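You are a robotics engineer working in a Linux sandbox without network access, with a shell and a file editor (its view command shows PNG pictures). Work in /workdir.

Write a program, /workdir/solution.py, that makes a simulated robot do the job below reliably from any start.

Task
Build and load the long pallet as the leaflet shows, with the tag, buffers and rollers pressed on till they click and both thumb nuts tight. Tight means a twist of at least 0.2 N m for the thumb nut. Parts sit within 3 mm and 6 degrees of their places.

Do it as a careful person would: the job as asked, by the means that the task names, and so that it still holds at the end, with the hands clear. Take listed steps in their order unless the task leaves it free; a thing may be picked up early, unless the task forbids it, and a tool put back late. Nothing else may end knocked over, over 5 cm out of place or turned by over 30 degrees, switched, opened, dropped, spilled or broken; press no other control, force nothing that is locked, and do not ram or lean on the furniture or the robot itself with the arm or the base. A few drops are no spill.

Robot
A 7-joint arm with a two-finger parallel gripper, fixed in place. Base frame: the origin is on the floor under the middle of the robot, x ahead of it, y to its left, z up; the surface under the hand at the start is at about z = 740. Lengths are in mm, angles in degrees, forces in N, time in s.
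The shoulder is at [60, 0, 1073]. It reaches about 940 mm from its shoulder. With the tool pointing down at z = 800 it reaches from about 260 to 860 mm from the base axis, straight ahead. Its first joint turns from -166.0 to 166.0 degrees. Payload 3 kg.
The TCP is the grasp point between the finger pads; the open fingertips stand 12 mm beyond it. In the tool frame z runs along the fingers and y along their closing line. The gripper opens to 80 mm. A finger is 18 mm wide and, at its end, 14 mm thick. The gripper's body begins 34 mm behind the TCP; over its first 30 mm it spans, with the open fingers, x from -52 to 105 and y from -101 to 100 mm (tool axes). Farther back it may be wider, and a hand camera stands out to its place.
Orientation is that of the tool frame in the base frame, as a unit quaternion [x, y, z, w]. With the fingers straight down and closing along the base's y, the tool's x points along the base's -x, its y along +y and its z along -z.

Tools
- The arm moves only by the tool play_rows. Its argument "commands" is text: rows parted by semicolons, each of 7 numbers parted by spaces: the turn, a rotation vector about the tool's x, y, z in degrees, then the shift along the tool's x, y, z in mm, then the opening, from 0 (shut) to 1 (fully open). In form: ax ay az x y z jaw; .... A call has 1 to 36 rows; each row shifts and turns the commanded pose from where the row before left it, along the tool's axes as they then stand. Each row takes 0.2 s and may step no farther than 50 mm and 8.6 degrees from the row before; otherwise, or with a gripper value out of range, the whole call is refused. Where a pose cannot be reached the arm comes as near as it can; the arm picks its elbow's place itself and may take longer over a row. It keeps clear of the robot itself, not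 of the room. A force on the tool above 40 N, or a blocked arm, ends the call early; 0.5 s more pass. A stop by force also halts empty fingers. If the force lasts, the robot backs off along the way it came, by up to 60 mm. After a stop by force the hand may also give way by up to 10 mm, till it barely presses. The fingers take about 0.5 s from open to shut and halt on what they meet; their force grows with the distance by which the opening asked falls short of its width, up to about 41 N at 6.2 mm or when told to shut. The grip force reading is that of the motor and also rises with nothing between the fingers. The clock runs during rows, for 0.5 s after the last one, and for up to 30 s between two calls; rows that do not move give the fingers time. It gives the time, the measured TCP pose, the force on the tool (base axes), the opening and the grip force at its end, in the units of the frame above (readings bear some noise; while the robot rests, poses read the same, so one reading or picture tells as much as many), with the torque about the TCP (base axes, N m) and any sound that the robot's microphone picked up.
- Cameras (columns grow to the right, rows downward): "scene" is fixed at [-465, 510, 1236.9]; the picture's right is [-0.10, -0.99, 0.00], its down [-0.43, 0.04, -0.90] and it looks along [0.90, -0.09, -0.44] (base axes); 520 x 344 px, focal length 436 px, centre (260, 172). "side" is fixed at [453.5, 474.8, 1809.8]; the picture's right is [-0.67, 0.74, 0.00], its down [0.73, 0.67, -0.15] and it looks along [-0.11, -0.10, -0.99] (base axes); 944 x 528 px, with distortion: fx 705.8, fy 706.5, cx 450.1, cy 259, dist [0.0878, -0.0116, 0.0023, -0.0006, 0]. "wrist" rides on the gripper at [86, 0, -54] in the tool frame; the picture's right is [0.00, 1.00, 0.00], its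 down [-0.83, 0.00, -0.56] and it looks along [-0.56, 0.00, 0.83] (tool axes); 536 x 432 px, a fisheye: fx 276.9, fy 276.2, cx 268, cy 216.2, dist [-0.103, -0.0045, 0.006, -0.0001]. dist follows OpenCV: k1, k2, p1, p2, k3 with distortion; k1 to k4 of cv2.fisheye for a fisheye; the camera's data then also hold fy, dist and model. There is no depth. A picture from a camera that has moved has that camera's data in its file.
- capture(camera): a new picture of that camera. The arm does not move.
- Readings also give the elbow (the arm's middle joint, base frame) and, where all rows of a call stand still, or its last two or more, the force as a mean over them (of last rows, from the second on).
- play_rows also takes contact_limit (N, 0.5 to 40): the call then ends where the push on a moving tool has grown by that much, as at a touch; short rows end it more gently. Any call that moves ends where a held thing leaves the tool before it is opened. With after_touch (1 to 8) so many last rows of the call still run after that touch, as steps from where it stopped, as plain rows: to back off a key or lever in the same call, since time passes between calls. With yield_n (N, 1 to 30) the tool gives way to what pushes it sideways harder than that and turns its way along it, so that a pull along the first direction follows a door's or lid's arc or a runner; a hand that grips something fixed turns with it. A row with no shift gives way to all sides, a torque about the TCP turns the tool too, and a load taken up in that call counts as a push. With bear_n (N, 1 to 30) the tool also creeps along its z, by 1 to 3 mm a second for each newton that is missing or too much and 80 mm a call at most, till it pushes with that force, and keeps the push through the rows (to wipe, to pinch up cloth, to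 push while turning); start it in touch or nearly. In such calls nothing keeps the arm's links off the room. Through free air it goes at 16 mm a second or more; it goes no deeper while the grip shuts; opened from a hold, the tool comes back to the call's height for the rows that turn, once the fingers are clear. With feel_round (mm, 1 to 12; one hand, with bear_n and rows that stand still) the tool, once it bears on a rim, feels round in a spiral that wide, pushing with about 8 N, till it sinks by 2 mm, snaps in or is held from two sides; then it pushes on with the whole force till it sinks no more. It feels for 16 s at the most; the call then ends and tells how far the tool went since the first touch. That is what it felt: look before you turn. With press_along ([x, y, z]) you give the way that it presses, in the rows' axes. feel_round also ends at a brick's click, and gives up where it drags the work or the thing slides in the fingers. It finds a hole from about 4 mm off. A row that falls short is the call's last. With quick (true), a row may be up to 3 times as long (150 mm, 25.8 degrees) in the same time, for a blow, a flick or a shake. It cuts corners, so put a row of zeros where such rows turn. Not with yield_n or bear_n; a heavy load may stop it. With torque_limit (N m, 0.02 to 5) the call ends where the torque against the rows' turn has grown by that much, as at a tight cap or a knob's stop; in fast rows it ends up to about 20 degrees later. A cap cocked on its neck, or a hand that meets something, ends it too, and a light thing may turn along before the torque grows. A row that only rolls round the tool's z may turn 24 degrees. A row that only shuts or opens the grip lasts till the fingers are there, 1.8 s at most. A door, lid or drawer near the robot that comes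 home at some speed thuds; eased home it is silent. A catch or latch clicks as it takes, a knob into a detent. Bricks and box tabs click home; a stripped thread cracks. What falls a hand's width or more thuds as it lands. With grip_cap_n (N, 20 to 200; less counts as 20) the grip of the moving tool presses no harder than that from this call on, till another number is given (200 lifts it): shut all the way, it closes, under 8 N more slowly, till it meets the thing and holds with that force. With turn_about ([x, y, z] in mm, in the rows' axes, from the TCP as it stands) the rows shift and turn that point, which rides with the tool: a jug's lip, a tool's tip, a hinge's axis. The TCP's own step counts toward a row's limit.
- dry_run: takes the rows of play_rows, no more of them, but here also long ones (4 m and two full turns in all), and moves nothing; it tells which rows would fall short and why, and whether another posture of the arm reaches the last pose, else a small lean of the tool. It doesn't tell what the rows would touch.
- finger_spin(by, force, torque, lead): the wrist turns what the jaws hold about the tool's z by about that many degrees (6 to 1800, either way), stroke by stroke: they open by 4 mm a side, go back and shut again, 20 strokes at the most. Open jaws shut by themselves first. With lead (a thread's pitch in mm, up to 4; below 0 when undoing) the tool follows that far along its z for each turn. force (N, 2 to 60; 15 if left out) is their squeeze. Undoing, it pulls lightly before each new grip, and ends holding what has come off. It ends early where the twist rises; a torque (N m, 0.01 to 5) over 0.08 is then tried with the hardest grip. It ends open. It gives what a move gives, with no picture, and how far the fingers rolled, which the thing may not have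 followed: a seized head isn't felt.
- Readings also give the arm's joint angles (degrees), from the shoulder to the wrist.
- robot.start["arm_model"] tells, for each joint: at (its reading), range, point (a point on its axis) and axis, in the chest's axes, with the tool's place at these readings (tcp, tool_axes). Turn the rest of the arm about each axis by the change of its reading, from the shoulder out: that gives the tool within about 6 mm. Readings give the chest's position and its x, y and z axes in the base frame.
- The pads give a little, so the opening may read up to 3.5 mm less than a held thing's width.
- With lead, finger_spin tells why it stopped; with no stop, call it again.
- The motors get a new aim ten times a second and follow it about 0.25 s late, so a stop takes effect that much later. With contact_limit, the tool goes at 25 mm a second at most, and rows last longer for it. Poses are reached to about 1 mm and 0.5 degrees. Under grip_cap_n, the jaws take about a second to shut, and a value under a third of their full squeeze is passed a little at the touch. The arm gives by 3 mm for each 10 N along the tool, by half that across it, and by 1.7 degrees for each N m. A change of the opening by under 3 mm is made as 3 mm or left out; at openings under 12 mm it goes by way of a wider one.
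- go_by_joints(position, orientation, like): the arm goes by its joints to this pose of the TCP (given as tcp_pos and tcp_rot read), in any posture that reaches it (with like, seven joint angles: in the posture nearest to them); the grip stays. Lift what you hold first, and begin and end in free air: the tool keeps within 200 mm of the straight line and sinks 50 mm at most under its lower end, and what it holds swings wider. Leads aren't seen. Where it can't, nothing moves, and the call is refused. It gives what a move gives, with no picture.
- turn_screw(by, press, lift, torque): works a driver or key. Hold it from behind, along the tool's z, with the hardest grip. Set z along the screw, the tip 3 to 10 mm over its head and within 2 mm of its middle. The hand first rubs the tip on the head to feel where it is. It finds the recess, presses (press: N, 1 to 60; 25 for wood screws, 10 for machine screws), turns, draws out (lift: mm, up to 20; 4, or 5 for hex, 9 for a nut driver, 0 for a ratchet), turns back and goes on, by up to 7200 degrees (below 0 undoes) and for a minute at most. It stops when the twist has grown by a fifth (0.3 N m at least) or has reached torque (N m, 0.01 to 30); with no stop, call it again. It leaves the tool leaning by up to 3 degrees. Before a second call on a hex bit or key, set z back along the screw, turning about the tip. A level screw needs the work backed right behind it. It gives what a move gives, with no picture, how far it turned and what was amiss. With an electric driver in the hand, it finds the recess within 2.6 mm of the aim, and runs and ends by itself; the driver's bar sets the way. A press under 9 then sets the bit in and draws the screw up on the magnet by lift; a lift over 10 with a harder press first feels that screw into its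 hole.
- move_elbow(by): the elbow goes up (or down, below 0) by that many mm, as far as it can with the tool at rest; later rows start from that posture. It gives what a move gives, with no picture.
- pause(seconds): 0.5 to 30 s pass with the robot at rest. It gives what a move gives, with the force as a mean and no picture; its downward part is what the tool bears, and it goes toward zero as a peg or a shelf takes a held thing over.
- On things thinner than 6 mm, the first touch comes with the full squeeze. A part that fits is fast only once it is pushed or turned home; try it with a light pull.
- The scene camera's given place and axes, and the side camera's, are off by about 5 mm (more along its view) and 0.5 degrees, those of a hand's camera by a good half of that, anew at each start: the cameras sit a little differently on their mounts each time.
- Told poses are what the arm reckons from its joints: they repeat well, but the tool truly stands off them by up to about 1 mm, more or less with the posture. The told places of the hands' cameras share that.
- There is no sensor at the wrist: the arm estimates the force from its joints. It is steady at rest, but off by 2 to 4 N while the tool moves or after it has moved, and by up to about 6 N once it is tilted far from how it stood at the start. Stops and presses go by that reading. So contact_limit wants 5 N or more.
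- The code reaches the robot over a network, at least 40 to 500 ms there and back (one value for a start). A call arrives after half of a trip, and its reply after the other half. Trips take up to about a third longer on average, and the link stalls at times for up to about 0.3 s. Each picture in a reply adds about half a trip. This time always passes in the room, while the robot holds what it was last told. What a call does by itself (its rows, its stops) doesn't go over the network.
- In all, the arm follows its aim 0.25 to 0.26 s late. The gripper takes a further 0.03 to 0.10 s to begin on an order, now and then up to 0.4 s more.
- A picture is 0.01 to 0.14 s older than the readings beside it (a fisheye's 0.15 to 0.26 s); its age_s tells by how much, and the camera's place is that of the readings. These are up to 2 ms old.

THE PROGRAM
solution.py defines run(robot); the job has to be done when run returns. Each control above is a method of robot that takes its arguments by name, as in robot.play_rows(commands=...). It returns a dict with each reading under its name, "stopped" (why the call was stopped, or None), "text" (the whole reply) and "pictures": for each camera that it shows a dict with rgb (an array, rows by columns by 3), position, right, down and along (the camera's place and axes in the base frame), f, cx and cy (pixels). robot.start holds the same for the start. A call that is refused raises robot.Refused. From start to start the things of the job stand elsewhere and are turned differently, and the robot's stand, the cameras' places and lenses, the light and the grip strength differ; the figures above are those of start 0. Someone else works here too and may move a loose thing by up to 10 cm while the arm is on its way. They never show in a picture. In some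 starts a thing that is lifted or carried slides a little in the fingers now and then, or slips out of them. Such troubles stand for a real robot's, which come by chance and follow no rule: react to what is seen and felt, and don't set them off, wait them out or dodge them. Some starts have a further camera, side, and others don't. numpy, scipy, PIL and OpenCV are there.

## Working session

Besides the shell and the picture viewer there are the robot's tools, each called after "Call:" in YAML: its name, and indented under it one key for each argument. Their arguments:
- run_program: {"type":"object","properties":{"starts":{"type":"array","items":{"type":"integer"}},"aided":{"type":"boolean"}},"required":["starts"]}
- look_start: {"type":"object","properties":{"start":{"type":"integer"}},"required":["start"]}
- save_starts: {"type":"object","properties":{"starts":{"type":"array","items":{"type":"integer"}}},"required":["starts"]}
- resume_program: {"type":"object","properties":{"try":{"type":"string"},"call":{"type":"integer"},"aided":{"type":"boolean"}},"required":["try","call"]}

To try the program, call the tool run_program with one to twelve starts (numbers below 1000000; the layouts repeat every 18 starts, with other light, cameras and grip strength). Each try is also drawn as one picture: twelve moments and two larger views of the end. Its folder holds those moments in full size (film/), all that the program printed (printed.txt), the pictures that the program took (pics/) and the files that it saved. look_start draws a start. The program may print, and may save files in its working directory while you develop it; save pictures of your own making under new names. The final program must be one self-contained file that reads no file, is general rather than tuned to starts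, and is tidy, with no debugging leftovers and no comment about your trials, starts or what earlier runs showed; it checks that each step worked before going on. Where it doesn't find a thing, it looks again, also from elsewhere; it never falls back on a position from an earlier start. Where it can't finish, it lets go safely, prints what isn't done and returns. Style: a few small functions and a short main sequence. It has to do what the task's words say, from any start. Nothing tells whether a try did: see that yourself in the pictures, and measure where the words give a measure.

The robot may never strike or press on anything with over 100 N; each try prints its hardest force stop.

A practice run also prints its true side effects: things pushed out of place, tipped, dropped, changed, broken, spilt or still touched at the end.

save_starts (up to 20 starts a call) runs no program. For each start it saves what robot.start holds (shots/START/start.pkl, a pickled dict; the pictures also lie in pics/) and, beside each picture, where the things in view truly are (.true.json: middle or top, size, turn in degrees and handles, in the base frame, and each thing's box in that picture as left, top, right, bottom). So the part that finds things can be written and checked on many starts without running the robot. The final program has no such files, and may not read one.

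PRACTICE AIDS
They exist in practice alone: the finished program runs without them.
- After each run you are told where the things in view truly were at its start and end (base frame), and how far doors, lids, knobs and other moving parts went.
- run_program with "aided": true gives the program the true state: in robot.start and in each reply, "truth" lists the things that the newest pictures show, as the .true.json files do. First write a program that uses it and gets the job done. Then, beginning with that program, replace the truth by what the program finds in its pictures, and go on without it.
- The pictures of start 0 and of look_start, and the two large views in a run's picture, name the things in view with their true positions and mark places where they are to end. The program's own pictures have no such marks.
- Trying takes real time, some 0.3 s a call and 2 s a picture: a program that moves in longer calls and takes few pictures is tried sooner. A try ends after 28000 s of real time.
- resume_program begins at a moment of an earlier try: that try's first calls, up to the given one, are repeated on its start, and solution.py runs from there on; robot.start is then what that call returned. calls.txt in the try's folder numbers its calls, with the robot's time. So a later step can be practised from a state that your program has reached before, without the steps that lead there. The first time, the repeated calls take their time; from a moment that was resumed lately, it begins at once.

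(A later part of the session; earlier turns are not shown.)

```bash
cd /workdir && cat src/55_bench.py
```

```text
# ---------------------------------------------------------------- what lies on the bench

@dataclass(eq=False)
class Part:
    kind: Kind
    pose: np.ndarray
    in_stand: bool = False
    seat: tuple = None  # its place on the pallet, once it sits there
    views: tuple = ()
    quality: float = 0.5  # how well it fitted the views in which it was found

    def outline(self):
        return self.kind.shape.plus(self.kind.stand) if self.in_stand else self.kind.shape

    def middle(self):
        return at(self.pose, self.kind.shape.middle())

    def tilt(self):
        angle = angle_between(self.pose[:3, 2], UP)
        return min(angle, 180 - angle) if self.kind.flips else angle

    def overlaps(self, other):
        sizes = [min(p.kind.shape.size()[:2]) for p in (self, other)]
        return norm(self.middle() - other.middle()) < max(sum(sizes) / 2.5, 12)


def resting(shape, turn):
    """The pose of the shape turned so, with its middle over the origin and its lowest point at z = 0."""
    T = frame(turn=turn)
    return shifted(T, -np.r_[at(T, shape.middle())[:2], at(T, shape.corners())[:, 2].min()])


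def ground(points, grow=0.0):
    """The height of the table, the board or the plate under points given in the pallet's frame."""
    on_board = (np.abs(points[..., :2] - BOARD_MIDDLE) < np.divide(BOARD_SIZE, 2) + grow).all(-1)
    on_plate = (np.abs(points[..., :2]) < np.divide(PLATE_SIZE, 2) + grow).all(-1)
    return np.where(on_plate, 0.0, np.where(on_board, BOARD_TOP, TABLE_TOP))


def fill(image, points, value):
    """Paints the convex hull of points given as (row, column)."""
    cv2.fillConvexPoly(image, cv2.convexHull(np.round(points[:, 1::-1] * 16).astype(np.int32)), value, shift=4)
    return image


class Terrain:
    """How high everything stands: a map with millimetre cells, in the pallet's frame."""
    CORNER, SIZE = np.array([-800, -450]), (1600, 900)

    def __init__(self, pallet, things):
        self.pallet, self.to_map = pallet, frame((*-self.CORNER, 0)) @ inv(pallet)
        heights = np.full(self.SIZE, TABLE_TOP, np.float32)
        solids = [at(self.to_map @ pose, corners) for shape, pose in things for _, _, corners in shape.solids]
        for corners in sorted(solids, key=lambda c: c[:, 2].max()):
            fill(heights, corners, corners[:, 2].max())
        self.near, self.wide = (cv2.dilate(heights, cv2.getStructuringElement(cv2.MORPH_ELLIPSE, (d, d))) for d in (3, 11))
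        self.clear = cv2.distanceTransform((np.abs(heights - BOARD_TOP) < 1).astype(np.uint8), cv2.DIST_L2, 3)

    def under(self, heights, points):
        """The map's values at points given in its own frame."""
        i, j = (np.clip(np.rint(points[..., k]).astype(int), 0, self.SIZE[k] - 1) for k in (0, 1))
        return heights[i, j]

    def room(self, heights, poses, points):
        """For each pose, how far the lowest of the points that ride on it stays over the map."""
        T = self.to_map @ np.asarray(poses)
        p = points @ T[:, :3, :3].transpose(0, 2, 1) + T[:, None, :3, 3]
        return (p[..., 2] - self.under(heights, p)).min(-1)


def likeness(tints, tint):
    """How far colours speak for this tint rather than for the board's or the table's, from 0 to 1."""
    def near(t):
        hue = 0.028 + 0.2 * np.hypot(t[0], t[1])
        return np.exp(-0.5 * (((tints - t) / (hue, hue, 0.4)) ** 2).sum(-1))
    own = near(tint)
    return own / (own + 0.02 + sum(near(t) for t in (BOARD_TINT, TABLE_TINT) if t != tint))


def is_table(tints):
    return norm(tints[..., :2] - TABLE_TINT[:2], axis=-1) < 0.08


def footprint(shape, T, cell):
    """A filter that takes the mean under the shape less most of the mean just round it."""
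    half = int(norm(shape.size()) / 2 / cell) + 5
    inside = fill(np.zeros((2 * half + 1,) * 2, np.uint8), at(T, shape.corners()) / cell + half, 1)
    ring = cv2.dilate(inside, np.ones((9, 9))) - cv2.dilate(inside, np.ones((3, 3)))
    return (inside / inside.sum() - 0.7 * ring / ring.sum()).astype(np.float32)


def peaks(score, least, count):
    found = np.argwhere((score >= cv2.dilate(score, np.ones((11, 11)))) & (score > least))
    return sorted(map(tuple, found), key=lambda i: -score[i])[:count]


def showing(views, part):
    """The two nearest views that show the part."""
    shown = [v for v in views if v.shows(at(inv(v.eye), [part.middle()]))[0]]
    return sorted(shown, key=lambda v: norm(v.eye[:3, 3] - part.middle()))[:2]


class Mosaic:
    """The bench's colours from above, in the pallet's frame, put together from several views."""
    CELL = 2.0

    def __init__(self, bench, views):
        eyes = at(inv(bench.pallet), [v.eye[:3, 3] for v in views])
        low, high = (eyes - 1.3 * eyes[:, 2:] - 60).min(0), (eyes + 1.3 * eyes[:, 2:] + 60).max(0)
        self.points = grid(np.arange(low[0], high[0], self.CELL), np.arange(max(low[1], -300), high[1], self.CELL), [0])[:, :, 0]
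        self.points[..., 2] = np.maximum(ground(self.points), BOARD_TOP) + 10
        self.eyes = eyes
        total, weights = 0, 0
        for view, eye in zip(views, eyes):
            rgb, shown = view.onto(at(bench.pallet, self.points))
            weight = shown * (200 / norm(self.points - eye, axis=2)) ** 8
            total, weights = total + weight[..., None] * rgb, weights + weight
        self.shown = weights > 0
        self.tints = bench.tints(total / (weights[..., None] + 1e-12))

    def spots(self, i, j):
        """Where a part that shows in this cell may lie: on the board or the plate, or lower down on the table."""
        point = self.points[i, j]
        sight = point - min(self.eyes, key=lambda eye: norm(eye - point))
        lower = point + sight * (TABLE_TOP - BOARD_TOP) / sight[2]
        inner = np.divide(BOARD_SIZE, 2) - 3
        upper = np.clip(point[:2], BOARD_MIDDLE - inner, BOARD_MIDDLE + inner)
        return [upper] * int(norm(upper - point[:2]) < 12) + [lower[:2]] * int(ground(lower) == TABLE_TOP)

    def likeness(self, tint):
        return (likeness(self.tints, tint) * self.shown).astype(np.float32)


class Bench:
    """What is known of the pallet, the parts and the things round them."""

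    def __init__(self, pallet, views):
        self.pallet = pallet
        self.parts = []
        self.doubted = []  # what looked like a part and was none
        front = at(pallet, grid(np.arange(-150, 151, 10), np.arange(-130, -85, 10), [BOARD_TOP])[:, :, 0])
        self.white = np.median(np.vstack([rgb[shown] for rgb, shown in (v.onto(front) for v in views)]), 0)
        mosaic = Mosaic(self, views)
        table = (is_table(mosaic.tints) & mosaic.shown).astype(np.float32)
        self.table_edge = mosaic.points[0, np.argmax(table.sum(0) > 0.4 * mosaic.shown.sum(0) + 1), 1]
        self.fixtures = [(BOARD, pallet), self.find_leaflet(views), self.find_heaps(mosaic, table)]

    def tints(self, rgb):
        f = np.log((rgb + 8) / (self.white + 8))
        return np.stack([f[..., 0] - f[..., 1], f[..., 2] - f[..., 1], f[..., 1]], -1)

    def things(self):
        return [(PALLET, self.pallet)] + [(p.outline(), p.pose) for p in self.parts]

    def terrain(self, without=None):
        parts = [(p.outline(), p.pose) for p in self.parts if p is not without]
        return Terrain(self.pallet, [(PALLET, self.pallet), *self.fixtures, *parts])

    def find_leaflet(self, views):
        """The leaflet behind the board, as a staircase of boxes."""
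        width, height = LEAFLET_SIZE
        along, up = np.linspace(-0.5, 0.5, 11) * (width - 12), range(15, 100, 20)
        inner = [(x, 3, 0) for x in along] + [(x, y, 0) for x in along[[0, -1]] for y in up]
        outer = [(x, -3, 0) for x in along] + [(x, y, 0) for x in (-width / 2 - 6, width / 2 + 6) for y in up]
        lean = frame(turn=(90 - LEAFLET_LEAN, 0, 0))

        def best(places):
            feet = [self.pallet @ frame((x, y, TABLE_TOP), (0, 0, yaw)) for x, y, yaw in places]
            points, score = np.array([at(foot @ lean, inner + outer) for foot in feet]), 0
            for rgb, shown in (view.onto(points) for view in views):
                table = (is_table(self.tints(rgb)) - 0.5) * shown
                score = score + table[:, len(inner):].sum(1) - table[:, :len(inner)].sum(1)
            return places[score.argmax()], feet[score.argmax()]

        place, _ = best(grid(np.arange(-250, 251, 14), np.arange(105, 200, 6), np.arange(-9, 10, 3)).reshape(-1, 3))
        _, foot = best(place + grid(np.arange(-12, 13, 4), np.arange(-6, 7, 2), np.arange(-3, 4)).reshape(-1, 3))
        stairs = Shape(1000)
        for y, z in at(lean, [(0, s, 0) for s in range(10, height + 10, 10)])[:, 1:]:
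            stairs.prism(rect(width + 8, 260 - 2 * y, 0, 125), 0, z)
        return stairs, foot

    def find_heaps(self, mosaic, table):
        """Big things on the table beside the board."""
        x, y = mosaic.points[..., 0], mosaic.points[..., 1]
        beside = (np.abs(x) > BOARD_SIZE[0] / 2 + 5) & (y > self.table_edge + 20) & mosaic.shown
        other = (beside & (cv2.blur(table, (5, 5)) < 0.3)).astype(np.uint8)
        big = cv2.morphologyEx(other, cv2.MORPH_OPEN, cv2.getStructuringElement(cv2.MORPH_ELLIPSE, (33, 33)))
        inward = cv2.distanceTransform(big, cv2.DIST_L2, 3)[::5, ::5] * mosaic.CELL
        heaps = Shape(1000)
        for (x, y, _), depth in zip(mosaic.points[::5, ::5][inward > 0], inward[inward > 0]):
            heaps.prism(rect(10, 10, x, y), TABLE_TOP, TABLE_TOP + min(15 + depth, 55))
        return heaps, self.pallet

    def stands_out(self, part, view):
        """How well the part's colour fills its outline in the view and ends there, from 0 to 1."""
        corners = [view.pixels(at(inv(view.eye) @ part.pose, c))[:, ::-1] for _, _, c in part.outline().solids]
        inside = np.zeros(view.rgb.shape[:2], np.uint8)
        for c in corners:
            fill(inside, c, 1)
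        ring = cv2.dilate(inside, np.ones((11, 11))) - cv2.dilate(inside, np.ones((5, 5)))
        within, around = (likeness(self.tints(view.rgb[zone > 0]), part.kind.tint).sum() / max(zone.sum(), 1)
                          for zone in (inside, ring))
        return min(1.0, 1.6 * within) * (1 - 0.8 * around)

    def settled(self, part):
        """The pose near the part's own in which it comes to rest on the ground."""
        pose, slopes = inv(self.pallet) @ part.pose, grid(*[np.arange(-12, 13) / 12] * 2).reshape(-1, 2)
        for steepest in (0.3, 0.04):
            middle, points = at(pose, part.kind.shape.middle()), at(pose, part.kind.shape.edges[:, :3])
            points = points[points[:, 2] < points[:, 2].min() + 14][::2]
            rises = (ground(points) - points[:, 2] - steepest * slopes @ (points - middle)[:, :2].T).max(1)
            best = np.argmin(rises + 0.3 * steepest * norm(slopes, axis=1))
            turn = np.degrees(steepest * np.cross(np.r_[slopes[best], 0], UP))
            pose = frame(middle + rises[best] * UP, turn) @ frame(-middle) @ pose
        return self.pallet @ pose

    def refine(self, part, views, aslant=False):
        """How well the part fits the views, and the part as fitted: resting on the ground, or else aslant."""
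        spread = (6, 6, 4, 8, 8, 12) if aslant else (6, 6, 0.02, 0.02, 0.02, 12)
        for reaches in ((7, 5, 3), (2, 1.5)):
            start = part.pose if aslant or part.in_stand else self.settled(part)
            pose, quality = fit(views, part.outline(), start, spread, reaches, self.things())
            part = replace(part, pose=pose, views=tuple(views))
        return quality * np.mean([self.stands_out(part, v) for v in views]), part

    def polish(self, part, views, shifts=(5, 10)):
        """Refines the part from starting poses all round its own."""
        best = self.refine(part, views)
        for shift in shifts:
            part = best[1]
            for k, (x, y) in enumerate(disc(2 * shift, n=6)):
                pose = frame(part.middle() + (x, y, 0), (0, 0, 4 * (k % 3 - 1))) @ frame(-part.middle()) @ part.pose
                best = max(best, self.refine(replace(part, pose=pose), views), key=first)
        return best

    def lying(self, kind, spot, yaw, turn):
        """Parts of that kind that rest on the side given by the turn, at a spot in the pallet's frame."""
        foot = self.pallet @ frame((*spot[:2], ground(spot)), (0, 0, yaw))
        one_sided = not kind.flips and 0 < norm(turn) < 180
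        return [Part(kind, foot @ spin(back) @ resting(kind.shape, turn)) for back in (0, 180)[:1 + one_sided]]

    def guesses(self, kind, mosaic, free):
        """Parts of this kind, lying in any way, where the colours speak for one."""
        like = mosaic.likeness(kind.tint)
        for turn in ((0, 0, 0), *kind.rests):
            in_stand = kind.stand is not None and not any(turn)
            shape = kind.stand if in_stand else kind.shape
            yaws = [0] if kind.is_round and turn[1] % 180 == 0 else range(0, 180, 10)
            filters = [footprint(shape, spin(yaw) @ resting(kind.shape, turn), mosaic.CELL) for yaw in yaws]
            scores = np.array([cv2.filter2D(like, -1, f) for f in filters])
            for i, j in peaks(scores.max(0) * free, 0.25, len(kind.seats) + 4):
                for spot in mosaic.spots(i, j):
                    for part in self.lying(kind, spot, yaws[scores[:, i, j].argmax()], turn):
                        yield replace(part, in_stand=in_stand)

    def lacks(self, kind):
        return sum(p.kind is kind for p in self.parts) < len(kind.seats)

    def doubts(self, part):
        return sum(p.kind is part.kind and p.overlaps(part) for p in self.doubted)

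    def candidates(self, views):
        """What may be one of the parts that are lacking, the likeliest first."""
        mosaic, terrain, found = Mosaic(self, views), self.terrain(), []
        tops = terrain.under(terrain.near, mosaic.points[..., :2] - terrain.CORNER)
        x, y = mosaic.points[..., 0], mosaic.points[..., 1]
        free = (tops < ground(mosaic.points) + 8) & (y > self.table_edge + 5) & (np.abs(x) < 580)
        for kind in filter(self.lacks, STEPS):
            for guess in self.guesses(kind, mosaic, free):
                nearest = showing(views, guess)
                if nearest:
                    quality, part = self.refine(guess, nearest)
                    quality, part = self.polish(part, nearest, [5]) if 0.15 < quality < 0.55 else (quality, part)
                    found.append(replace(part, quality=quality))
        found = [part for part in found if part.quality > 0.28 and self.doubts(part) < 3]
        return sorted(found, key=lambda p: -p.quality * (1.4 if p.tilt() < 25 else 1) * 0.6 ** self.doubts(p))

    def take_stock(self, views):
        """Forgets the loose parts that aren't where they were, and finds those that are lacking."""
        for part in [p for p in self.parts if p.seat is None and showing(views, p)]:
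            self.parts.remove(part)
            quality, found = self.refine(part, showing(views, part), aslant=self.on_plate(part))
            if quality > 0.7 * part.quality:
                self.parts.append(found)
        for part in self.candidates(views):
            if any(part.overlaps(p) for p in self.parts):
                continue
            if self.lacks(part.kind):
                quality, part = self.polish(part, part.views)
                self.parts.append(replace(part, quality=quality))
            elif not self.doubts(part):
                self.doubted.append(part)

    def on_plate(self, part):
        return ground(at(inv(self.pallet), part.middle())) == 0

    def examine(self, part, view):
        """The part as a close view shows it, or None if it isn't there."""
        quality, found = self.polish(part, [view])
        if quality < 0.6 and not part.in_stand:
            spot = at(inv(self.pallet), found.middle())
            others = [self.refine(p, [view]) for turn in ((0, 0, 0), *part.kind.rests) if part.kind.rests
                      for yaw in range(0, 180, 30) for p in self.lying(part.kind, spot, yaw, turn)]
            others += [self.refine(p, [view, *part.views], aslant=True) for p in (found, part)]
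            quality, found = max([(1.25 * quality, found), *others], key=first)
        return found if quality > 0.3 else None

    def astray(self, part, views):
        """How the views show the part to sit, if that is clearly not as it should. Else None."""
        shape, covers = part.kind.shape, [(PALLET, self.pallet)] + [(p.kind.shape, p.pose) for p in self.parts if p is not part]
        _, proper = fit(views, shape, part.pose, (0.3, 0.3, 0.7, 1, 1, 0.5), (3, 2, 1.5), covers, self.pallet)
        rises = np.arange(0, part.kind.mouth - at(inv(self.pallet), part.pose[:3, 3])[2] + 3, 4)
        pose, quality = max((fit(views, shape, shifted(part.pose, rise * UP), (1, 1, 3, 10, 10, 2), (7, 5, 3, 2, 1.5),
                                 covers, self.pallet) for rise in rises), key=lambda f: f[1])
        if proper < 0.2 or (quality > 1.25 * proper and shape.apart(pose, part.pose) > 3):
            return Part(part.kind, pose, views=tuple(views))
        return None
```

```bash
cd /workdir && cat src/60_plan.py src/70_job.py src/80_main.py
```

```text
# ---------------------------------------------------------------- planning how to take and set a part

PLAYS, PLAY_COSTS = np.array([14, 8, 4.5]), (0, 1, 3)  # how much wider than the part the fingers come down
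RELEASE = 5.0  # how far they open to let go


@dataclass(eq=False)
class Hold:
    """A way to hold a part."""
    part: Part
    held: np.ndarray  # the part's pose in the tool's frame
    width: float
    cost: float
    sense: int = 1  # -1 where the fingers press outward
    opening: float = 80.0

    def tool(self, pose=None):
        """The tool's pose that has the part at this pose, or where it lies."""
        return (self.part.pose if pose is None else pose) @ inv(self.held)


@lru_cache(None)
def finger_skin(opening):
    return finger_shape(opening).skin(5)


def pose_costs(poses, opening, terrain, finger_terrain):
    """How awkward each tool pose is; infinite where the arm doesn't reach it or the hand would touch something."""
    spare, turn = slack(poses), YAW_PLAY - np.abs(wound(poses))
    cost = np.maximum(25 - spare, 0) / 8 + np.maximum(40 - turn, 0) / 20 + (lean_of(poses) / 20) ** 2
    cost[(spare < 7) | (turn < 5) | (norm(wrist_from_shoulder(poses)[:, :2], axis=1) < 260)] = np.inf
    fingers = finger_skin(round(opening))
    for heights, points, least, easy in ((finger_terrain.near, fingers, 0.5, 0), (terrain.wide, HAND, 3, 15),
                                         (finger_terrain.wide, fingers, -99, 0)):
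        able = np.isfinite(cost)
        room = terrain.room(heights, poses[able], points)
        cost[able] += np.where(room < least, np.inf, np.clip(easy - room, 0, 12) / 6)
    return cost


def levelled(part):
    """The part's pose, turned within its symmetry so that z is not downward and a round part's y is level."""
    kind, pose = part.kind, part.pose
    if kind.flips and pose[2, 2] < 0:
        pose = pose @ kind.turns()[-1]
    return pose @ spin(bearing(pose[2, :2])) if kind.is_round else pose


def grasp_for(kind, pitch, offset, floors):
    """The tool's pose in the part's frame: on its middle, but with the fingertips over the floors.

    Also tells how long a stretch of the part then lies between the pads.
    """
    grasp, heights = frame(turn=(0, pitch, 0)) @ DOWN, np.arange(kind.waist + 0.5, kind.shape.size()[2])
    grasp[:3, 3] = offset, 0, heights.mean()
    for up, height in floors * 2:
        grasp[:3, 3] += up * max(0, height - (at(grasp, [(-9, 0, FINGERTIP), (9, 0, FINGERTIP)]) @ up).min())
    x, _, z = at(inv(grasp), np.outer(heights, UP) + (offset, 0, 0)).T
    return grasp, np.sum((np.abs(x) < 8.5) & (-7 < z) & (z < 10.5))


def holds(part, for_seat, height=2.5):
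    """All ways to hold the part, to fit it or just to set it down, with the fingertips that high over its ground."""
    kind, level = part.kind, levelled(part)
    for azimuth in range(0, 360, 15 if kind.is_round else 90):
        pose, corners = level @ spin(azimuth), at(spin(-azimuth), kind.shape.corners())
        (length, width, _), up = np.ptp(corners, axis=0).round(), pose[2, :3] * (1, 0, 1)
        if width > 50 or norm(up) < 0.92:
            continue
        up, upright = up / norm(up), bearing(up[[2, 0]])
        span = 8 * int((length / 72 if for_seat else length / 16 - 1.5) * (length > 50))
        for pitch, offset in product(np.arange(-60, 61, 5) + 5 * round(upright / 5), range(-span, span + 1, 8)):
            if for_seat and abs(pitch) > kind.most_lean():
                continue
            floor = (UP, kind.tip if for_seat else 2.5)
            if abs(upright) > 135:
                floor = (np.sign(np.sin(np.radians(pitch))) * np.eye(3)[0], 2.5 - length / 2)
            grasp, bite = grasp_for(kind, pitch, offset, [(up, (corners @ up).min() + height), floor])
            if bite >= 5:
                cost = max(10 - bite, 0) / 2 + abs(offset) / 12 + max(18 - length, 0) / 4 * (not kind.is_round)
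                yield Hold(part, inv(pose @ grasp) @ part.pose, width, cost)


def nest_holds(block):
    """Ways to hold a block from within its nest, for where there is no room or reach to grip it across."""
    for yaw, lean in product((90, -90), range(-45, 46, 5)):
        grasp = hand_pose((0, 0, 0), yaw, lean)
        tips = at(grasp, [(-9, 0, FINGERTIP), (9, 0, FINGERTIP)])
        lowest = tips[:, 2].min()
        grasp[:3, 3] = 0, -tips[tips[:, 2] < lowest + 4, 1].mean(), NEST_FLOOR + 1.5 - lowest
        yield Hold(block, inv(grasp), 61, 0, sense=-1)


def pickable(ways, now, terrain, finger_terrain):
    """Those of the holds that the hand can take, the easiest first."""
    found = []
    for width, sense in {(hold.width, hold.sense) for hold in ways}:
        alike = [hold for hold in ways if hold.width == width]
        poses, openings = np.array([hold.tool() for hold in alike]), width + sense * PLAYS
        costs = np.array([pose_costs(poses, opening, terrain, finger_terrain) for opening in openings]).T + PLAY_COSTS
        found += [replace(hold, cost=hold.cost + c.min() + turn / 120, opening=openings[c.argmin()])
                  for hold, c, turn in zip(alike, costs, np.abs(wound(poses) - wound(now)))]
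    return sorted((hold for hold in found if hold.cost < np.inf), key=lambda hold: hold.cost)


def seat_poses(hold, seat, terrain):
    """The tool poses that have the held part on that seat, and their costs."""
    poses = np.array([hold.tool(terrain.pallet @ frame(seat) @ turn) for turn in hold.part.kind.turns()])
    lean = lean_of(poses)
    return poses, np.where(lean < hold.part.kind.most_lean() + 12, (lean / 15) ** 2, np.inf)


def spare_poses(hold, terrain):
    """Tool poses that set the held part on a free spot, upright or, if upside down, on its side; and their costs."""
    leans = np.arange(-50, 51, 5)
    tilts = np.array([replace(hold.part, pose=hand_pose((0, 0, 0), 0, lean) @ hold.held).tilt() for lean in leans])
    askew = np.abs(tilts - 90 * (hold.part.tilt() > 135))
    costs = np.where(askew < 28, askew / 2, np.inf)
    spots = grid(np.arange(-320, 321, 20), np.arange(-150, 31, 15), [BOARD_TOP]).reshape(-1, 3)
    spots = spots[norm((at(terrain.pallet, spots) - SHOULDER)[:, :2], axis=1) < 770]
    all_poses, all_costs = np.zeros((0, 4, 4)), np.zeros(0)
    for k, yaw in product(np.argsort(costs + (leans / 20) ** 2)[:3], range(0, 360, 30)):
        if costs[k] < np.inf:
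            tool = hand_pose((0, 0, 0), yaw, leans[k])
            points = at(tool @ hold.held, hold.part.kind.shape.edges[::5, :3])
            tool[:3, 3] = -np.r_[points.mean(0)[:2], at(tool @ hold.held, hold.part.kind.shape.corners())[:, 2].min()]
            clear = terrain.under(terrain.clear, spots[:, None, :2] + (points + tool[:3, 3])[:, :2] - terrain.CORNER).min(1)
            poses = terrain.pallet @ np.array([shifted(tool, spot) for spot in spots[clear > 8]]).reshape(-1, 4, 4)
            way = norm(poses[:, :3, 3] - hold.part.middle(), axis=1)
            all_poses = np.vstack([all_poses, poses])
            all_costs = np.r_[all_costs, costs[k] + np.maximum(30 - clear[clear > 8], 0) / 5 + way / 100]
    best = np.argsort(all_costs)[:600]
    return all_poses[best], all_costs[best]


def best_goal(hold, seat, now, terrain):
    """The cost and the tool's pose for putting the held part on the seat or, with no seat, on a free spot."""
    poses, costs = seat_poses(hold, seat, terrain) if seat else spare_poses(hold, terrain)
    costs = costs + pose_costs(poses, hold.width + RELEASE, terrain, terrain) + np.abs(wound(poses) - wound(now)) / 120
    return min(zip(costs, poses), key=first, default=(np.inf, None))


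def plans(bench, part, seat, now):
    """A few good ways to bring the part to the seat or to a free spot, as (cost, hold, goal of the tool)."""
    around, found = bench.terrain(without=part), []
    ways = [hold for height in (2.5, 1.5 + BOARD_TOP - TABLE_TOP) for hold in holds(part, seat is not None, height)]
    if part.kind is BLOCK and seat is None and part.tilt() < 25:
        ways += nest_holds(part)
    for hold in pickable(ways, now, bench.terrain(), around):
        if len(found) > 5 and (seat is None or hold.cost > min(map(first, found))):
            break
        cost, goal = best_goal(hold, seat, hold.tool(), around)
        if cost < np.inf:
            found.append((hold.cost + cost, hold, goal))
    return found


# ---------------------------------------------------------------- handling parts

SURVEY = [(x, -85, 170) for x in (370, 230, 60, -110, -280)] + [(x, 45, 170) for x in (-230, 20, 280)]
LOOK_FROM = 32.0  # the height over a part from which it is examined before it is gripped


def way_down(tool):
    """The direction nearest to straight down that keeps a part between the fingers."""
    way = tool[:3, 1] * tool[2, 1] - UP
    return way / norm(way)


class Worker:
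    """Moves parts about the bench with the arm."""

    def __init__(self, robot):
        self.arm = Arm(robot)
        self.bench = self.hold = None
        self.searches = 0

    def start(self):
        pallet = calibrate(self.arm, find_pallet(self.arm))
        views = [self.look_from(over(pallet, pos)) for pos in SURVEY]
        self.bench = Bench(pallet, views)
        self.bench.take_stock(views)

    def look_from(self, pose):
        self.arm.move(pose)
        return self.arm.look()

    def search(self):
        """Looks over the whole bench again, from other places each time."""
        self.searches += 1
        shift, yaw = ((0, 0), (-70, 20), (70, -20))[self.searches % 3]
        poses = [over(self.bench.pallet, (x + shift, y, z), yaw) for x, y, z in SURVEY]
        self.arm.opening = 80.0
        self.travel(poses[0])
        self.bench.take_stock([self.look_from(pose) for pose in poses])

    def travel(self, target):
        """Goes up, across and down to the target, clear of all that stands on the bench."""
        arm, terrain = self.arm, self.bench.terrain()
        points = [HAND, finger_skin(round(self.hold.width if self.hold else arm.opening))]
        if self.hold:
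            points.append(at(self.hold.held, self.hold.part.kind.shape.edges[:, :3]))
        path = np.array([arm.aim, *between(arm.aim, target, 8)])
        heights = np.maximum(terrain.wide, 0) if len(path) > 4 else terrain.wide
        height = (path[:, 2, 3] + 12 - terrain.room(heights, path, np.vstack(points))).max()
        corners = [shifted(T, (height - T[2, 3]) * UP) for T in (arm.aim, target) if height > T[2, 3]]
        arm.move(*corners, target, step=30 if self.hold else 45)

    def rise(self):
        self.arm.move(shifted(self.arm.pose, -35 * way_down(self.arm.pose)), step=12)

    def choose(self, parts, seat):
        """A hold on one of the parts, and whether it serves for the seat or only to move the part to a better spot."""
        for goal_seat in (seat, None):
            options = [option for part in parts for option in plans(self.bench, part, goal_seat, self.arm.aim)]
            for _, hold, goal in sorted(options, key=first)[:8]:
                if self.arm.reaches(hold.tool(), goal):
                    return hold, goal_seat is not None
        self.bench.parts = [p for p in self.bench.parts if p not in parts]
        self.bench.doubted += parts
        raise Trouble("no way was found to take it")

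    def approach(self, kind, seat):
        """Brings the open hand over a part of that kind and looks at it closely. Returns as `choose` does."""
        arm, bench = self.arm, self.bench
        parts = [p for p in bench.parts if p.kind is kind and p.seat is None]
        if not parts:
            raise Trouble("it was not found")
        hold, serves = self.choose(list(filter(bench.on_plate, parts)) or parts, seat)
        for _ in range(3):
            above = shifted(hold.tool(), -LOOK_FROM * way_down(hold.tool()))
            arm.opening = hold.opening
            self.travel(above)
            bench.parts.remove(hold.part)
            part = bench.examine(hold.part, arm.look())
            if part is None:
                bench.doubted.append(hold.part)
                raise Trouble("it was not where it had been seen")
            bench.parts.append(part)
            hold, serves = self.choose([part], seat)
            if norm(hold.tool()[:2, 3] - above[:2, 3]) < 25 and norm(turn_of(inv(above) @ hold.tool())) < 25:
                break
        arm.opening = hold.opening
        self.travel(shifted(hold.tool(), -22 * way_down(hold.tool())))
        return hold, serves

    def reach_down(self, tool):
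        """Lowers the open hand to that pose."""
        self.arm.centre(tool, way_down(tool))
        self.arm.push(tool[:3, 3] - self.arm.pose[:3, 3], 8, step=5)
        if norm((self.arm.pose - tool)[:3, 3]) > 3:
            raise Trouble("the fingers met something on their way down")

    def grips(self, hold):
        """Whether the fingers stand as that hold would have them."""
        return -1.5 < hold.sense * (hold.width - self.arm.width) < 4.5

    def pick(self, hold):
        arm, part = self.arm, hold.part
        self.reach_down(hold.tool())
        if hold.sense < 0:
            arm.push(-6 * UP, 6, step=1)
            arm.move(shifted(arm.aim, UP))
        arm.grip(0 if hold.sense > 0 else hold.width + 11)
        if not self.grips(hold):
            arm.grip(hold.opening)
            raise Trouble("the fingers did not close on it")
        self.bench.parts.remove(part)
        if part.in_stand:
            self.bench.fixtures.append((part.kind.stand, part.pose))
        off = at(inv(arm.pose), hold.tool()[:3, 3]) * (1, 0, 1)
        self.hold = replace(hold, held=shifted(hold.held, off), part=Part(part.kind, part.pose, quality=part.quality))

    def let_go(self):
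        """Opens the fingers a little and lifts the hand clear. Returns the part as it was left."""
        arm, hold, self.hold = self.arm, self.hold, None
        part = replace(hold.part, pose=arm.pose @ hold.held)
        self.bench.parts.append(part)
        arm.aim = arm.pose
        arm.grip(arm.width + hold.sense * (1 + RELEASE))
        self.rise()
        return part

    def set_down(self):
        """Puts the held part on a free spot of the board."""
        self.travel(shifted(self.arm.aim, 25 * UP))
        _, goal = best_goal(self.hold, None, self.arm.aim, self.bench.terrain())
        if goal is not None:
            self.travel(shifted(goal, 12 * UP))
        self.arm.push(-(22 if goal is not None else 120) * UP, 6)
        self.let_go()

    def recover(self):
        """Gets the hand free and empty after a step went wrong."""
        self.rise()
        if self.hold and self.grips(self.hold):
            self.set_down()
        self.hold = None

    def sight(self):
        """Looks whether the held part has shifted in the fingers. Returns the pallet's pose as seen from here."""
        hold, bench, view = self.hold, self.bench, self.arm.look()
        shape, expected = hold.part.kind.shape, view.tool @ hold.held
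        near = fit([view], shape, expected, (0.7, 0.3, 0.7, 0.3, 1.5, 0.3), (3, 2, 1.5), bench.things(), view.tool)
        far = fit([view], shape, expected, (4, 0.5, 4, 0.5, 10, 0.5), (12, 9, 7, 5, 3, 2, 1.5), bench.things(), view.tool)
        pose, quality = far if far[1] > 1.2 * near[1] else near
        if quality < 0.25 or not self.grips(hold):
            raise Trouble("the part was not seen in the fingers")
        if shape.apart(pose, expected) > 2:
            hold.held = inv(view.tool) @ pose
        covers = [(shape, pose)] + [(p.kind.shape, p.pose) for p in bench.parts]
        return fit([view], PALLET, bench.pallet, (1, 1, 0.5, 0.01, 0.01, 0.3), (3, 2, 1.5), covers)[0]

    def line_up(self, seat):
        """Holds the part just over the mouth of its seat. Returns the tool's pose for the seat."""
        arm, depth = self.arm, self.hold.part.kind.mouth - seat[2]
        for _ in range(3):
            cost, goal = best_goal(self.hold, seat, arm.aim, self.bench.terrain())
            if cost == np.inf:
                raise Trouble("it can't be fitted as it is held")
            self.travel(shifted(goal, (depth + 12) * UP))
            held = self.hold.held
            goal = self.sight() @ inv(self.bench.pallet) @ goal
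            if self.hold.held is held:
                arm.move(shifted(goal, (depth + 3.5) * UP), step=10)
                arm.centre(goal, UP)
                return goal
        raise Trouble("it keeps shifting in the fingers")

    def insert(self, seat):
        """Lowers the held part onto its seat, and feels for the way in where it lands on a rim."""
        arm, kind, clicks = self.arm, self.hold.part.kind, self.arm.clicks
        for width in (2, 3, 4):
            bottom = self.line_up(seat)[2, 3]
            arm.push((bottom - 5 - arm.pose[2, 3]) * UP, 6, step=1.5)
            if arm.pose[2, 3] - bottom > (3 if kind.clicks else 1.5) and arm.clicks == clicks:
                arm.feel(width, kind.force)
            if arm.pose[2, 3] - bottom < 3 and kind.clicks and arm.clicks == clicks:
                arm.push(-14 * UP, kind.force, step=1.5)
            if arm.pose[2, 3] - bottom < 2.5 or arm.clicks > clicks:
                return
        raise Trouble("it did not go onto its seat")

    def press(self, kind, seat, force):
        """Presses a part down on its seat with the fingertips."""
        arm, terrain, depth = self.arm, self.bench.terrain(), kind.mouth - seat[2]
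        top = self.bench.pallet @ frame(seat) @ frame((0, 0, kind.shape.size()[2] + FINGERTIP))
        poses = np.array([top @ hand_pose((0, 0, 0), yaw, lean) for yaw in range(0, 360, 30) for lean in (-12, 0, 12)])
        arm.opening = 11.0
        costs = pose_costs(shifted(poses, 6 * UP), arm.opening, terrain, terrain) + np.abs(wound(poses) - wound(arm.aim)) / 60
        self.travel(shifted(poses[costs.argmin()], (depth + 6) * UP))
        arm.centre(poses[costs.argmin()], UP)
        arm.push(-(depth + 24) * UP, force, step=1.5)
        self.rise()

    def views_of(self, part):
        """Pictures of a part on the pallet, from where the hand is and from the front."""
        view, self.arm.opening = self.arm.look(), 80.0
        self.travel(over(self.bench.pallet, at(inv(self.bench.pallet), part.middle()) * (1, 1, 0) + (0, -10, 70)))
        return [view, self.arm.look()]

    def confirm(self, part):
        """Looks whether the part sits as it should. If not, it counts as loose again."""
        found = self.bench.astray(part, self.views_of(part))
        if found:
            part.pose, part.seat, part.views = found.pose, None, found.views
        return not found

    def spin_nut(self, stud, height):
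        """Turns the nut whose foot is at that height. Returns how far the fingers rolled, and whether it resisted."""
        arm, pos = self.arm, at(self.bench.pallet, (*stud, height + NUT.tip + FINGERTIP))
        tool = hand_pose(pos, bearing(pos - SHOULDER) + YAW_MIDDLE)
        arm.opening = NUT.shape.size()[0] + 8
        self.travel(shifted(tool, 20 * UP))
        self.reach_down(tool)
        reply = arm.robot.finger_spin(by=1440, force=15, torque=NUT_TWIST, lead=THREAD_PITCH)
        resisted = "twist" in (arm.read(reply) or "")
        arm.aim, arm.opening = arm.pose, arm.width
        self.rise()
        return abs(reply["fingers rolled"]), resisted


# ---------------------------------------------------------------- the job

def fit_part(worker, kind, seat):
    """One try at bringing a part of that kind to the seat. Returns the part if it sits there now."""
    arm = worker.arm
    hold, serves = worker.approach(kind, seat)
    worker.pick(hold)
    if not serves:
        worker.set_down()
        return None
    clicks = arm.clicks
    worker.insert(seat)
    part = worker.let_go()
    part.pose, part.seat = worker.bench.pallet @ frame(seat), seat
    if not kind.clicks:
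        return part if worker.confirm(part) else None
    for force in (28, 34):
        if arm.clicks == clicks and worker.confirm(part):
            worker.press(kind, seat, force)
    if arm.clicks == clicks:
        part.seat = None
    return part if part.seat else None


def fill_seat(worker, kind, seat):
    """Tries till a part of that kind sits on the seat, and returns it."""
    why = "it would not sit properly"
    for _ in range(12):
        try:
            part = fit_part(worker, kind, seat)
            if part:
                return part
        except Trouble as trouble:
            why = trouble
            worker.recover()
            worker.search()
    raise Trouble(why)


def tighten(worker, nut):
    """Runs the nut down its stud, till it resists the full twist at once."""
    height = nut.seat[2]
    for _ in range(6):
        rolled, resisted = worker.spin_nut(nut.seat[:2], height)
        height = max(NEST_FLOOR, height - rolled / 360 * THREAD_PITCH)
        if resisted and rolled < 90:
            nut.pose = worker.bench.pallet @ frame((*nut.seat[:2], NEST_FLOOR))
            if worker.confirm(nut):
                return
            raise Trouble("it jammed before it was down")
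    raise Trouble("it did not get tight")


def run(robot):
    worker = Worker(robot)
    to_do = [(kind, seat) for kind in STEPS for seat in kind.seats]
    try:
        worker.start()
        while to_do:
            part = fill_seat(worker, *to_do[0])
            if part.kind is NUT:
                tighten(worker, part)
            to_do.pop(0)
        print("The pallet is built and loaded.")
    except (Trouble, robot.Refused) as why:
        print(f"Stopped at the {to_do[0][0].name}: {why}. Not done: {', '.join(kind.name for kind, _ in to_do)}.")
    worker.recover()
```

```bash
cd /workdir && cat build.sh && for f in rec snap trace full nospin lib det2 plan1 ex1 ed; do echo "#### $f"; cat dev/$f.py; done; ls runs
```

```text
#!/bin/bash
cd /workdir
cat src/*.py > solution.py
if [ -n "$1" ]; then cat dev/rec.py "$@" >> solution.py; fi
python3 -m py_compile solution.py
#### rec


# ======== development only
import pickle, traceback
PLAIN=('stopped','text','t','tcp_pos','tcp_rot','force','wrist_torque','gripper_width','grip_force','joint angles','elbow',"joints allow a turn about the tool's z of",'chest position','chest axes','truth','pictures','mean force','stops so far')
class Recorder:
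    def __init__(self, robot):
        self._r=robot; self.start=robot.start; self.Refused=robot.Refused; self.log=[('start',{},robot.start)]
    def __getattr__(self, name):
        f=getattr(self._r,name)
        def call(**kw):
            try: r=f(**kw)
            except Exception as e:
                self.log.append((name,kw,{'refused':str(e),'pictures':{}})); raise
            self.log.append((name,kw,r))
            if name not in ('capture',):
                extra={k.replace('the tool went since the first touch','went'):v for k,v in r.items() if k not in PLAIN and not k.startswith('stopped')}
                opts=' '.join('%s=%s'%(k,np.round(v,2)) for k,v in kw.items() if k!='commands')
                stop=(r['stopped'] or '').replace('stopped in ','').replace('the force on the tool ','').split(';')[0].split(' (')[0][:70]
                note(' #%d'%(len(self.log)-1),name[:4],len(kw.get('commands','').split(';')),opts,'t',r.get('t'),r.get('tcp_pos'),'F',r.get('force'),'w',r.get('gripper_width'),stop,extra or '')
            else: note(' #%d'%(len(self.log)-1),'capture')
            return r
        return call
def note(*a):
    with open('notes.txt','a') as f: print(*a,file=f)
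def recorded(main):
    def run(robot):
        np.set_printoptions(suppress=True,linewidth=200,precision=2)
        rec=Recorder(robot)
        try: main(rec)
        finally: pickle.dump(rec.log,open('log.pkl','wb'))
    return run
#### snap

SNAPS=[]
def _p(p): return dict(kind=STEPS.index(p.kind),pose=p.pose.copy(),in_stand=p.in_stand,seat=p.seat,views=[v.call for v in p.views],quality=p.quality)
_look=Arm.look
def _dlook(self):
    v=_look(self); r=self.robot; v.call=(len(r.log)-1) if 'i' not in vars(r) else r.i
    SNAPS.append(('look',v.call,self.correction,self.mount,self.width)); return v
Arm.look=_dlook
def _wrap(cls,name,info):
    f=getattr(cls,name)
    def g(self,*a,**k):
        b=self if cls is Bench else self.bench
        d=dict(pallet=b.pallet.copy(),parts=[_p(p) for p in b.parts],white=b.white,after=SNAPS[-1][1],**info(self,*a))
        SNAPS.append((name,SNAPS[-1][1],d)); return f(self,*a,**k)
    setattr(cls,name,g)
_wrap(Bench,'examine',lambda s,part,view:dict(part=_p(part),view=view.call))
_wrap(Bench,'take_stock',lambda s,views:dict(views=[v.call for v in views]))
_wrap(Bench,'astray',lambda s,part,views:dict(part=_p(part),index=s.parts.index(part),views=[v.call for v in views]))
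_wrap(Worker,'sight',lambda s,*a:dict(part=_p(s.hold.part),held=s.hold.held.copy()))
_wrap(Worker,'insert',lambda s,seat,*a:dict(part=_p(s.hold.part),held=s.hold.held.copy(),seat=seat))
def snapped(main):
    def run(robot):
        try: main(robot)
        finally: pickle.dump(SNAPS,open('snaps.pkl','wb'))
    return run
#### trace

def _trace(cls,name,fmt):
    f=getattr(cls,name)
    def g(self,*a,**k):
        pre=getattr(getattr(self,'hold',None),'held',None)
        try: r=f(self,*a,**k)
        except Trouble as e:
            if not getattr(e,'noted',0): note('TROUBLE in',name,e);e.noted=1
            raise
        s=fmt(self,r,pre,*a,**k)
        if s: note(s)
        return r
    setattr(cls,name,g)
_G={}
def _loc(b,p): return at(inv(b.pallet),p.middle()).round(1)
def _ch(s,r,pre,parts,seat):
    h=r[0];return 'plan %s %s cost %.1f lean %d wound %d open %d at %s tilt %d'%(h.part.kind.name,seat if r[1] else 'MOVE',h.cost,lean_of(h.tool()),wound(h.tool()),h.opening,_loc(s.bench,h.part),h.part.tilt())
_trace(Worker,'choose',_ch)
_trace(Bench,'examine',lambda s,r,pre,p,v:'examined None' if r is None else 'examined %s tilt %d'%(r.middle()-p.middle(),r.tilt()))
_trace(Bench,'take_stock',lambda s,r,pre,v:'STOCK '+' '.join('%s(%d,%d)%.2f%s'%(p.kind.name[:3],*_loc(s,p)[:2],p.quality,'/%d'%p.tilt() if p.tilt()>5 else '') for p in s.parts if p.seat is None)+' LACKS '*any(map(s.lacks,STEPS)))
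_trace(Bench,'astray',lambda s,r,pre,p,v:'sits %s'%p.kind.name if r is None else 'ASTRAY %s %s tilt %d'%(p.kind.name,r.middle()-p.middle(),r.tilt()))
def _si(s,r,pre):
    h=s.hold;m=h.part.kind.shape.middle()
    return 'sight pallet %s'%at(inv(s.bench.pallet),r[:3,3])+('' if h.held is pre else ' SHIFTED %s %s'%(at(h.held,m)-at(pre,m),turn_of(h.held@inv(pre))))
_trace(Worker,'sight',_si)
def _lu(s,r,pre,seat): _G['goal']=r;_G['name']=s.hold.part.kind.name;return 'lined %s lean %d'%(_off(s.arm),lean_of(r))
def _off(arm):
    g=_G['goal'];d=(arm.pose-g)[:3,3];x=g[:3,0]*(1,1,0);x/=norm(x);return np.array([d@x,d@g[:3,1],d[2]]).round(1)
_trace(Worker,'line_up',_lu)
_trace(Arm,'push',lambda s,r,pre,by,force,step=0:'I %s push%d %s'%(_G['name'],force,_off(s)) if 'goal' in _G else '')
_trace(Arm,'feel',lambda s,r,pre,w,force:'I %s FEEL%d %s'%(_G['name'],w,_off(s)))
_trace(Worker,'insert',lambda s,r,pre,seat:_G.pop('goal') is None and '')
_trace(Worker,'recover',lambda s,r,pre:'recovered')
_trace(Worker,'set_down',lambda s,r,pre:'SET DOWN at %s'%_loc(s.bench,s.bench.parts[-1]))
_trace(Worker,'press',lambda s,r,pre,k,seat,f:'PRESS %s %d clicks %d'%(k.name,f,s.arm.clicks))
_trace(Worker,'spin_nut',lambda s,r,pre,stud,h:'SPIN %.1f %s'%(h,r))
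for _n in ('approach','pick','search','confirm','start'): _trace(Worker,_n,lambda *a,**k:_G.pop('goal',0) is None and '')
#### full
run=snapped(recorded(run))
#### nospin
def tighten(worker,nut): pass
run=snapped(recorded(run))
#### lib
import glob,pickle,json,sys,time,os
exec(compile(''.join(open(f).read() for f in sorted(glob.glob('/workdir/src/*.py'))),'sol','exec'))
from cam import tagframe
np.set_printoptions(suppress=True,linewidth=200,precision=2)
def true_pallet(i):
    o,R=tagframe(i%18);return frame(o+R@[-305,57,765],(0,0,-45))
def truth(i):
    T={}
    for c in ['side','wrist','scene']:
        for t in json.load(open(f'/workdir/shots/{i%18}/pics/000_{c}.true.json'))['things']: T[(t['name'],tuple(t['centre']))]=t
    return [t for t in T.values() if 'board' not in t['name']]
def overlay(v,items,k=3,gain=1.3):
    im=cv2.resize(cv2.convertScaleAbs(v.rgb[:,:,::-1],alpha=gain),None,fx=k,fy=k,interpolation=cv2.INTER_CUBIC)
    for sh,P in items:
        T=inv(v.eye)@P;e=sh.seen_edges(inv(T)[:3,3]);q=at(T,e[:,:3]);q=q[v.shows(q)]
        for p in v.pixels(q): cv2.circle(im,tuple(int(round(x)) for x in ((p+.5)*k-.5)*8),5,(0,255,0),-1,cv2.LINE_AA,3)
    return im
def look_at(arm,p):
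    r=arm.robot; arm.robot=type('R',(),{'capture':lambda s,**k:{'pictures':{'wrist':p}}})()
    v=arm.look(); arm.robot=r; return v
class Fake:
    def __init__(s,log): s.start=log[0][2]; s.log=log; s.i=0
    def __getattr__(s,n):
        def f(**k): s.i+=1; return s.log[s.i][2]
        return f
def replay(run):
    log=pickle.load(open(glob.glob('/workdir/runs/%s*/log.pkl'%run)[0],'rb'))
    arm=Arm(Fake(log));pallet=calibrate(arm,find_pallet(arm))
    def view(c):
        while not log[c][2].get('pictures'): c+=1
        k=c
        while 'tcp_pos' not in log[k][2]: k-=1
        arm.read(log[k][2]); return look_at(arm,log[c][2]['pictures']['wrist'])
    return pallet,view,arm
class Run:
    """A recorded run with its snapshots."""
    def __init__(s,name):
        d=glob.glob('/workdir/runs/%s*'%name)[0];s.name=os.path.basename(d)
        s.log=pickle.load(open(d+'/log.pkl','rb'));S=pickle.load(open(d+'/snaps.pkl','rb'))
        s.looks={x[1]:x[2:] for x in S if x[0]=='look'};s.snaps=[x for x in S if x[0]!='look'];s._b=None;s._v={}
    def view(s,c):
        if c not in s._v:
            corr,mount,w=s.looks[c];v=View(s.log[c][2]['pictures']['wrist'],corr);v.tool=v.told@inv(mount);v.covers=[(finger_shape(w,1.5),v.tool)];v.call=c;s._v[c]=v
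        return s._v[c]
    def part(s,p): return Part(STEPS[p['kind']],p['pose'].copy(),p['in_stand'],p['seat'],tuple(s.view(c) for c in p['views']),p['quality'])
    def bench(s,d):
        import copy
        if s._b is None:
            f=[x for x in s.snaps if x[0]=='take_stock'][0][2];s._b=Bench(f['pallet'],[s.view(c) for c in f['views']])
        b=copy.copy(s._b);b.pallet=d['pallet'];b.fixtures=list(b.fixtures);b.doubted=[];b.parts=[s.part(p) for p in d['parts']];return b
    def of(s,name): return [x[2] for x in s.snaps if x[0]==name]
    def tool(s,c):
        while 'tcp_pos' not in s.log[c][2]: c-=1
        r=s.log[c][2];return frame(r['tcp_pos'],Rotation.from_quat(r['tcp_rot']).as_rotvec(degrees=True))
def crop(v,items,centre,size=320,k=3,text='',gain=1.2):
    im=overlay(v,items,k,gain);c=(v.pixels(at(inv(v.eye),centre))*k).astype(int).clip(0,[im.shape[1],im.shape[0]]);h=size//2
    im=cv2.copyMakeBorder(im,h,h,h,h,0)[c[1]:c[1]+size,c[0]:c[0]+size].copy();cv2.putText(im,text,(4,16),0,.5,(0,0,255),2);return im
def sheet(tiles,n=5,f='/workdir/tmp/a.png'):
    tiles=list(tiles);n=min(n,len(tiles))
    while len(tiles)%n: tiles.append(tiles[0]*0)
    cv2.imwrite(f,np.vstack([np.hstack(tiles[i:i+n]) for i in range(0,len(tiles),n)]))
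#### det2
import sys; sys.path.insert(0,'/workdir/dev')
from det import *
def bench_of(run):
    f='/workdir/tmp/%s_parts.pkl'%run
    pallet,V=load(run);b=Bench(pallet,V)
    if os.path.exists(f):
        b.parts=[Part(STEPS[k],P,s) for k,P,s in pickle.load(open(f,'rb'))]
    else:
        b.take_stock(V)
        pickle.dump([(STEPS.index(p.kind),p.pose,p.in_stand) for p in b.parts],open(f,'wb'))
    return b,V
if __name__=='__main__':
  for run in RUNS[int(sys.argv[1]):int(sys.argv[2])]:
    f='/workdir/tmp/%s_parts.pkl'%run
    if os.path.exists(f): os.remove(f)
    t0=time.time();b,V=bench_of(run);T=truth(int(run.split('start')[1]));s='%s %.0fs n=%d'%(run[4:],time.time()-t0,len(b.parts))
    for p in b.parts:
        d,t=min(((norm(p.middle()-t['centre']),t) for t in T if p.kind.name.split()[-1] in t['name']),key=lambda x:x[0])
        tt=t['tilt']
        if d>2.5 or abs(p.tilt()-tt)>4 or p.quality<.4: s+=' | %s q%.2f d%.0f tilt %d/%d (%d,%d)'%(p.kind.name,p.quality,d,p.tilt(),tt,*at(inv(b.pallet),p.middle())[:2])
    print(s)
#### plan1
import sys; sys.path.insert(0,'/workdir/dev')
from det2 import *
def desc(h,goal,b):
    G=inv(h.held); loc=at(h.held,h.part.kind.shape.middle())
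    return 'l%d/%d p%.0f'%(lean_of(h.tool()),lean_of(goal),h.opening-h.width)+(' x%.0f'%loc[0] if abs(loc[0])>6 else '')
for run in RUNS[int(sys.argv[1]):int(sys.argv[2])]:
    b,V=bench_of(run);now=over(b.pallet,(0,0,100));s=run[4:]+':';t0=time.time()
    for kind in STEPS:
        for seat in kind.seats:
            for rep in range(3):
                loose=[p for p in b.parts if p.kind is kind and p.seat is None]
                P=[x for p in loose for x in plans(b,p,seat,now)]
                if P:
                    c,h,g=min(P,key=first);p=h.part
                    if p.in_stand: b.fixtures.append((kind.stand,p.pose));p.in_stand=False
                    if c>3: s+=' | %s %.1f %s'%(kind.name[:5],c,desc(h,g,b))
                    p.pose=g@h.held;p.seat=seat;now=g
                    if kind is NUT: p.pose=shifted(p.pose,-9*UP)
                    break
                P=[x for p in loose for x in plans(b,p,None,now)]
                if not P: s+=' | %s NO PLAN'%kind.name;break
                c,h,g=min(P,key=first);p=h.part;t=p.tilt();dd=desc(h,g,b);d=at(inv(b.pallet),(g@h.held)[:3,3])-at(inv(b.pallet),p.pose[:3,3]);p.pose=g@h.held
                s+=' | %s MOVE %.1f %s tilt %d>%d'%(kind.name[:5],c,dd+' by %d,%d w%d'%(*d[:2],wound(g)),t,p.tilt())
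                sp=at(inv(b.pallet),p.middle());p.pose=b.lying(kind,sp,bearing((inv(b.pallet)@p.pose)[:3,0]),(0,0,0))[0].pose
    print(s,'%.0fs'%(time.time()-t0))
#### ex1
import sys; sys.path.insert(0,'/workdir/dev')
from lib import *
tiles=[]
for name in sys.argv[2:]:
    R=Run(name)
    for d in R.of('examine'):
        p=R.part(d['part']);v=R.view(d['view']);b=R.bench(d)
        if sys.argv[1] not in p.kind.name: continue
        f=b.examine(p,v);q,g=b.polish(p,[v])
        print(name,d['view'],p.kind.name,at(inv(b.pallet),p.middle()),'tilt %d'%p.tilt(),'polish %.2f tilt %d'%(q,g.tilt()),'so %.2f'%b.stands_out(g,v),'->',None if f is None else ('%s tilt %d'%(f.middle()-p.middle(),f.tilt())))
        f=f or g;tiles.append(crop(v,[(f.outline(),f.pose)],f.middle(),400,2 if 'strip' in p.kind.name or 'block' in p.kind.name else 3,str(d['view'])))
sheet(tiles,3)
#### ed
def edit(p,pairs):
    p='/workdir/'+p;s=open(p).read()
    for a,b in pairs:
        if isinstance(a,tuple):
            i=s.index(a[0]);j=s.index(a[1],i) if a[1] else len(s);s=s[:i]+b+s[j:]
        else:
            assert a in s,a;s=s.replace(a,b)
    open(p,'w').write(s)
002_start8
003_start8
004_start8
005_start0
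006_start0
007_start0
007_start10
007_start13
007_start14
007_start16
007_start4
007_start5
007_start9
008_start0
009_start0
010_start12
011_start19
011_start20
011_start21
011_start22
011_start23
011_start24
011_start27
011_start28
011_start31
011_start32
012_start22
012_start3
013_start19
013_start20
013_start22
013_start3
013_start32
014_start19
014_start22
014_start3
014_start32
```

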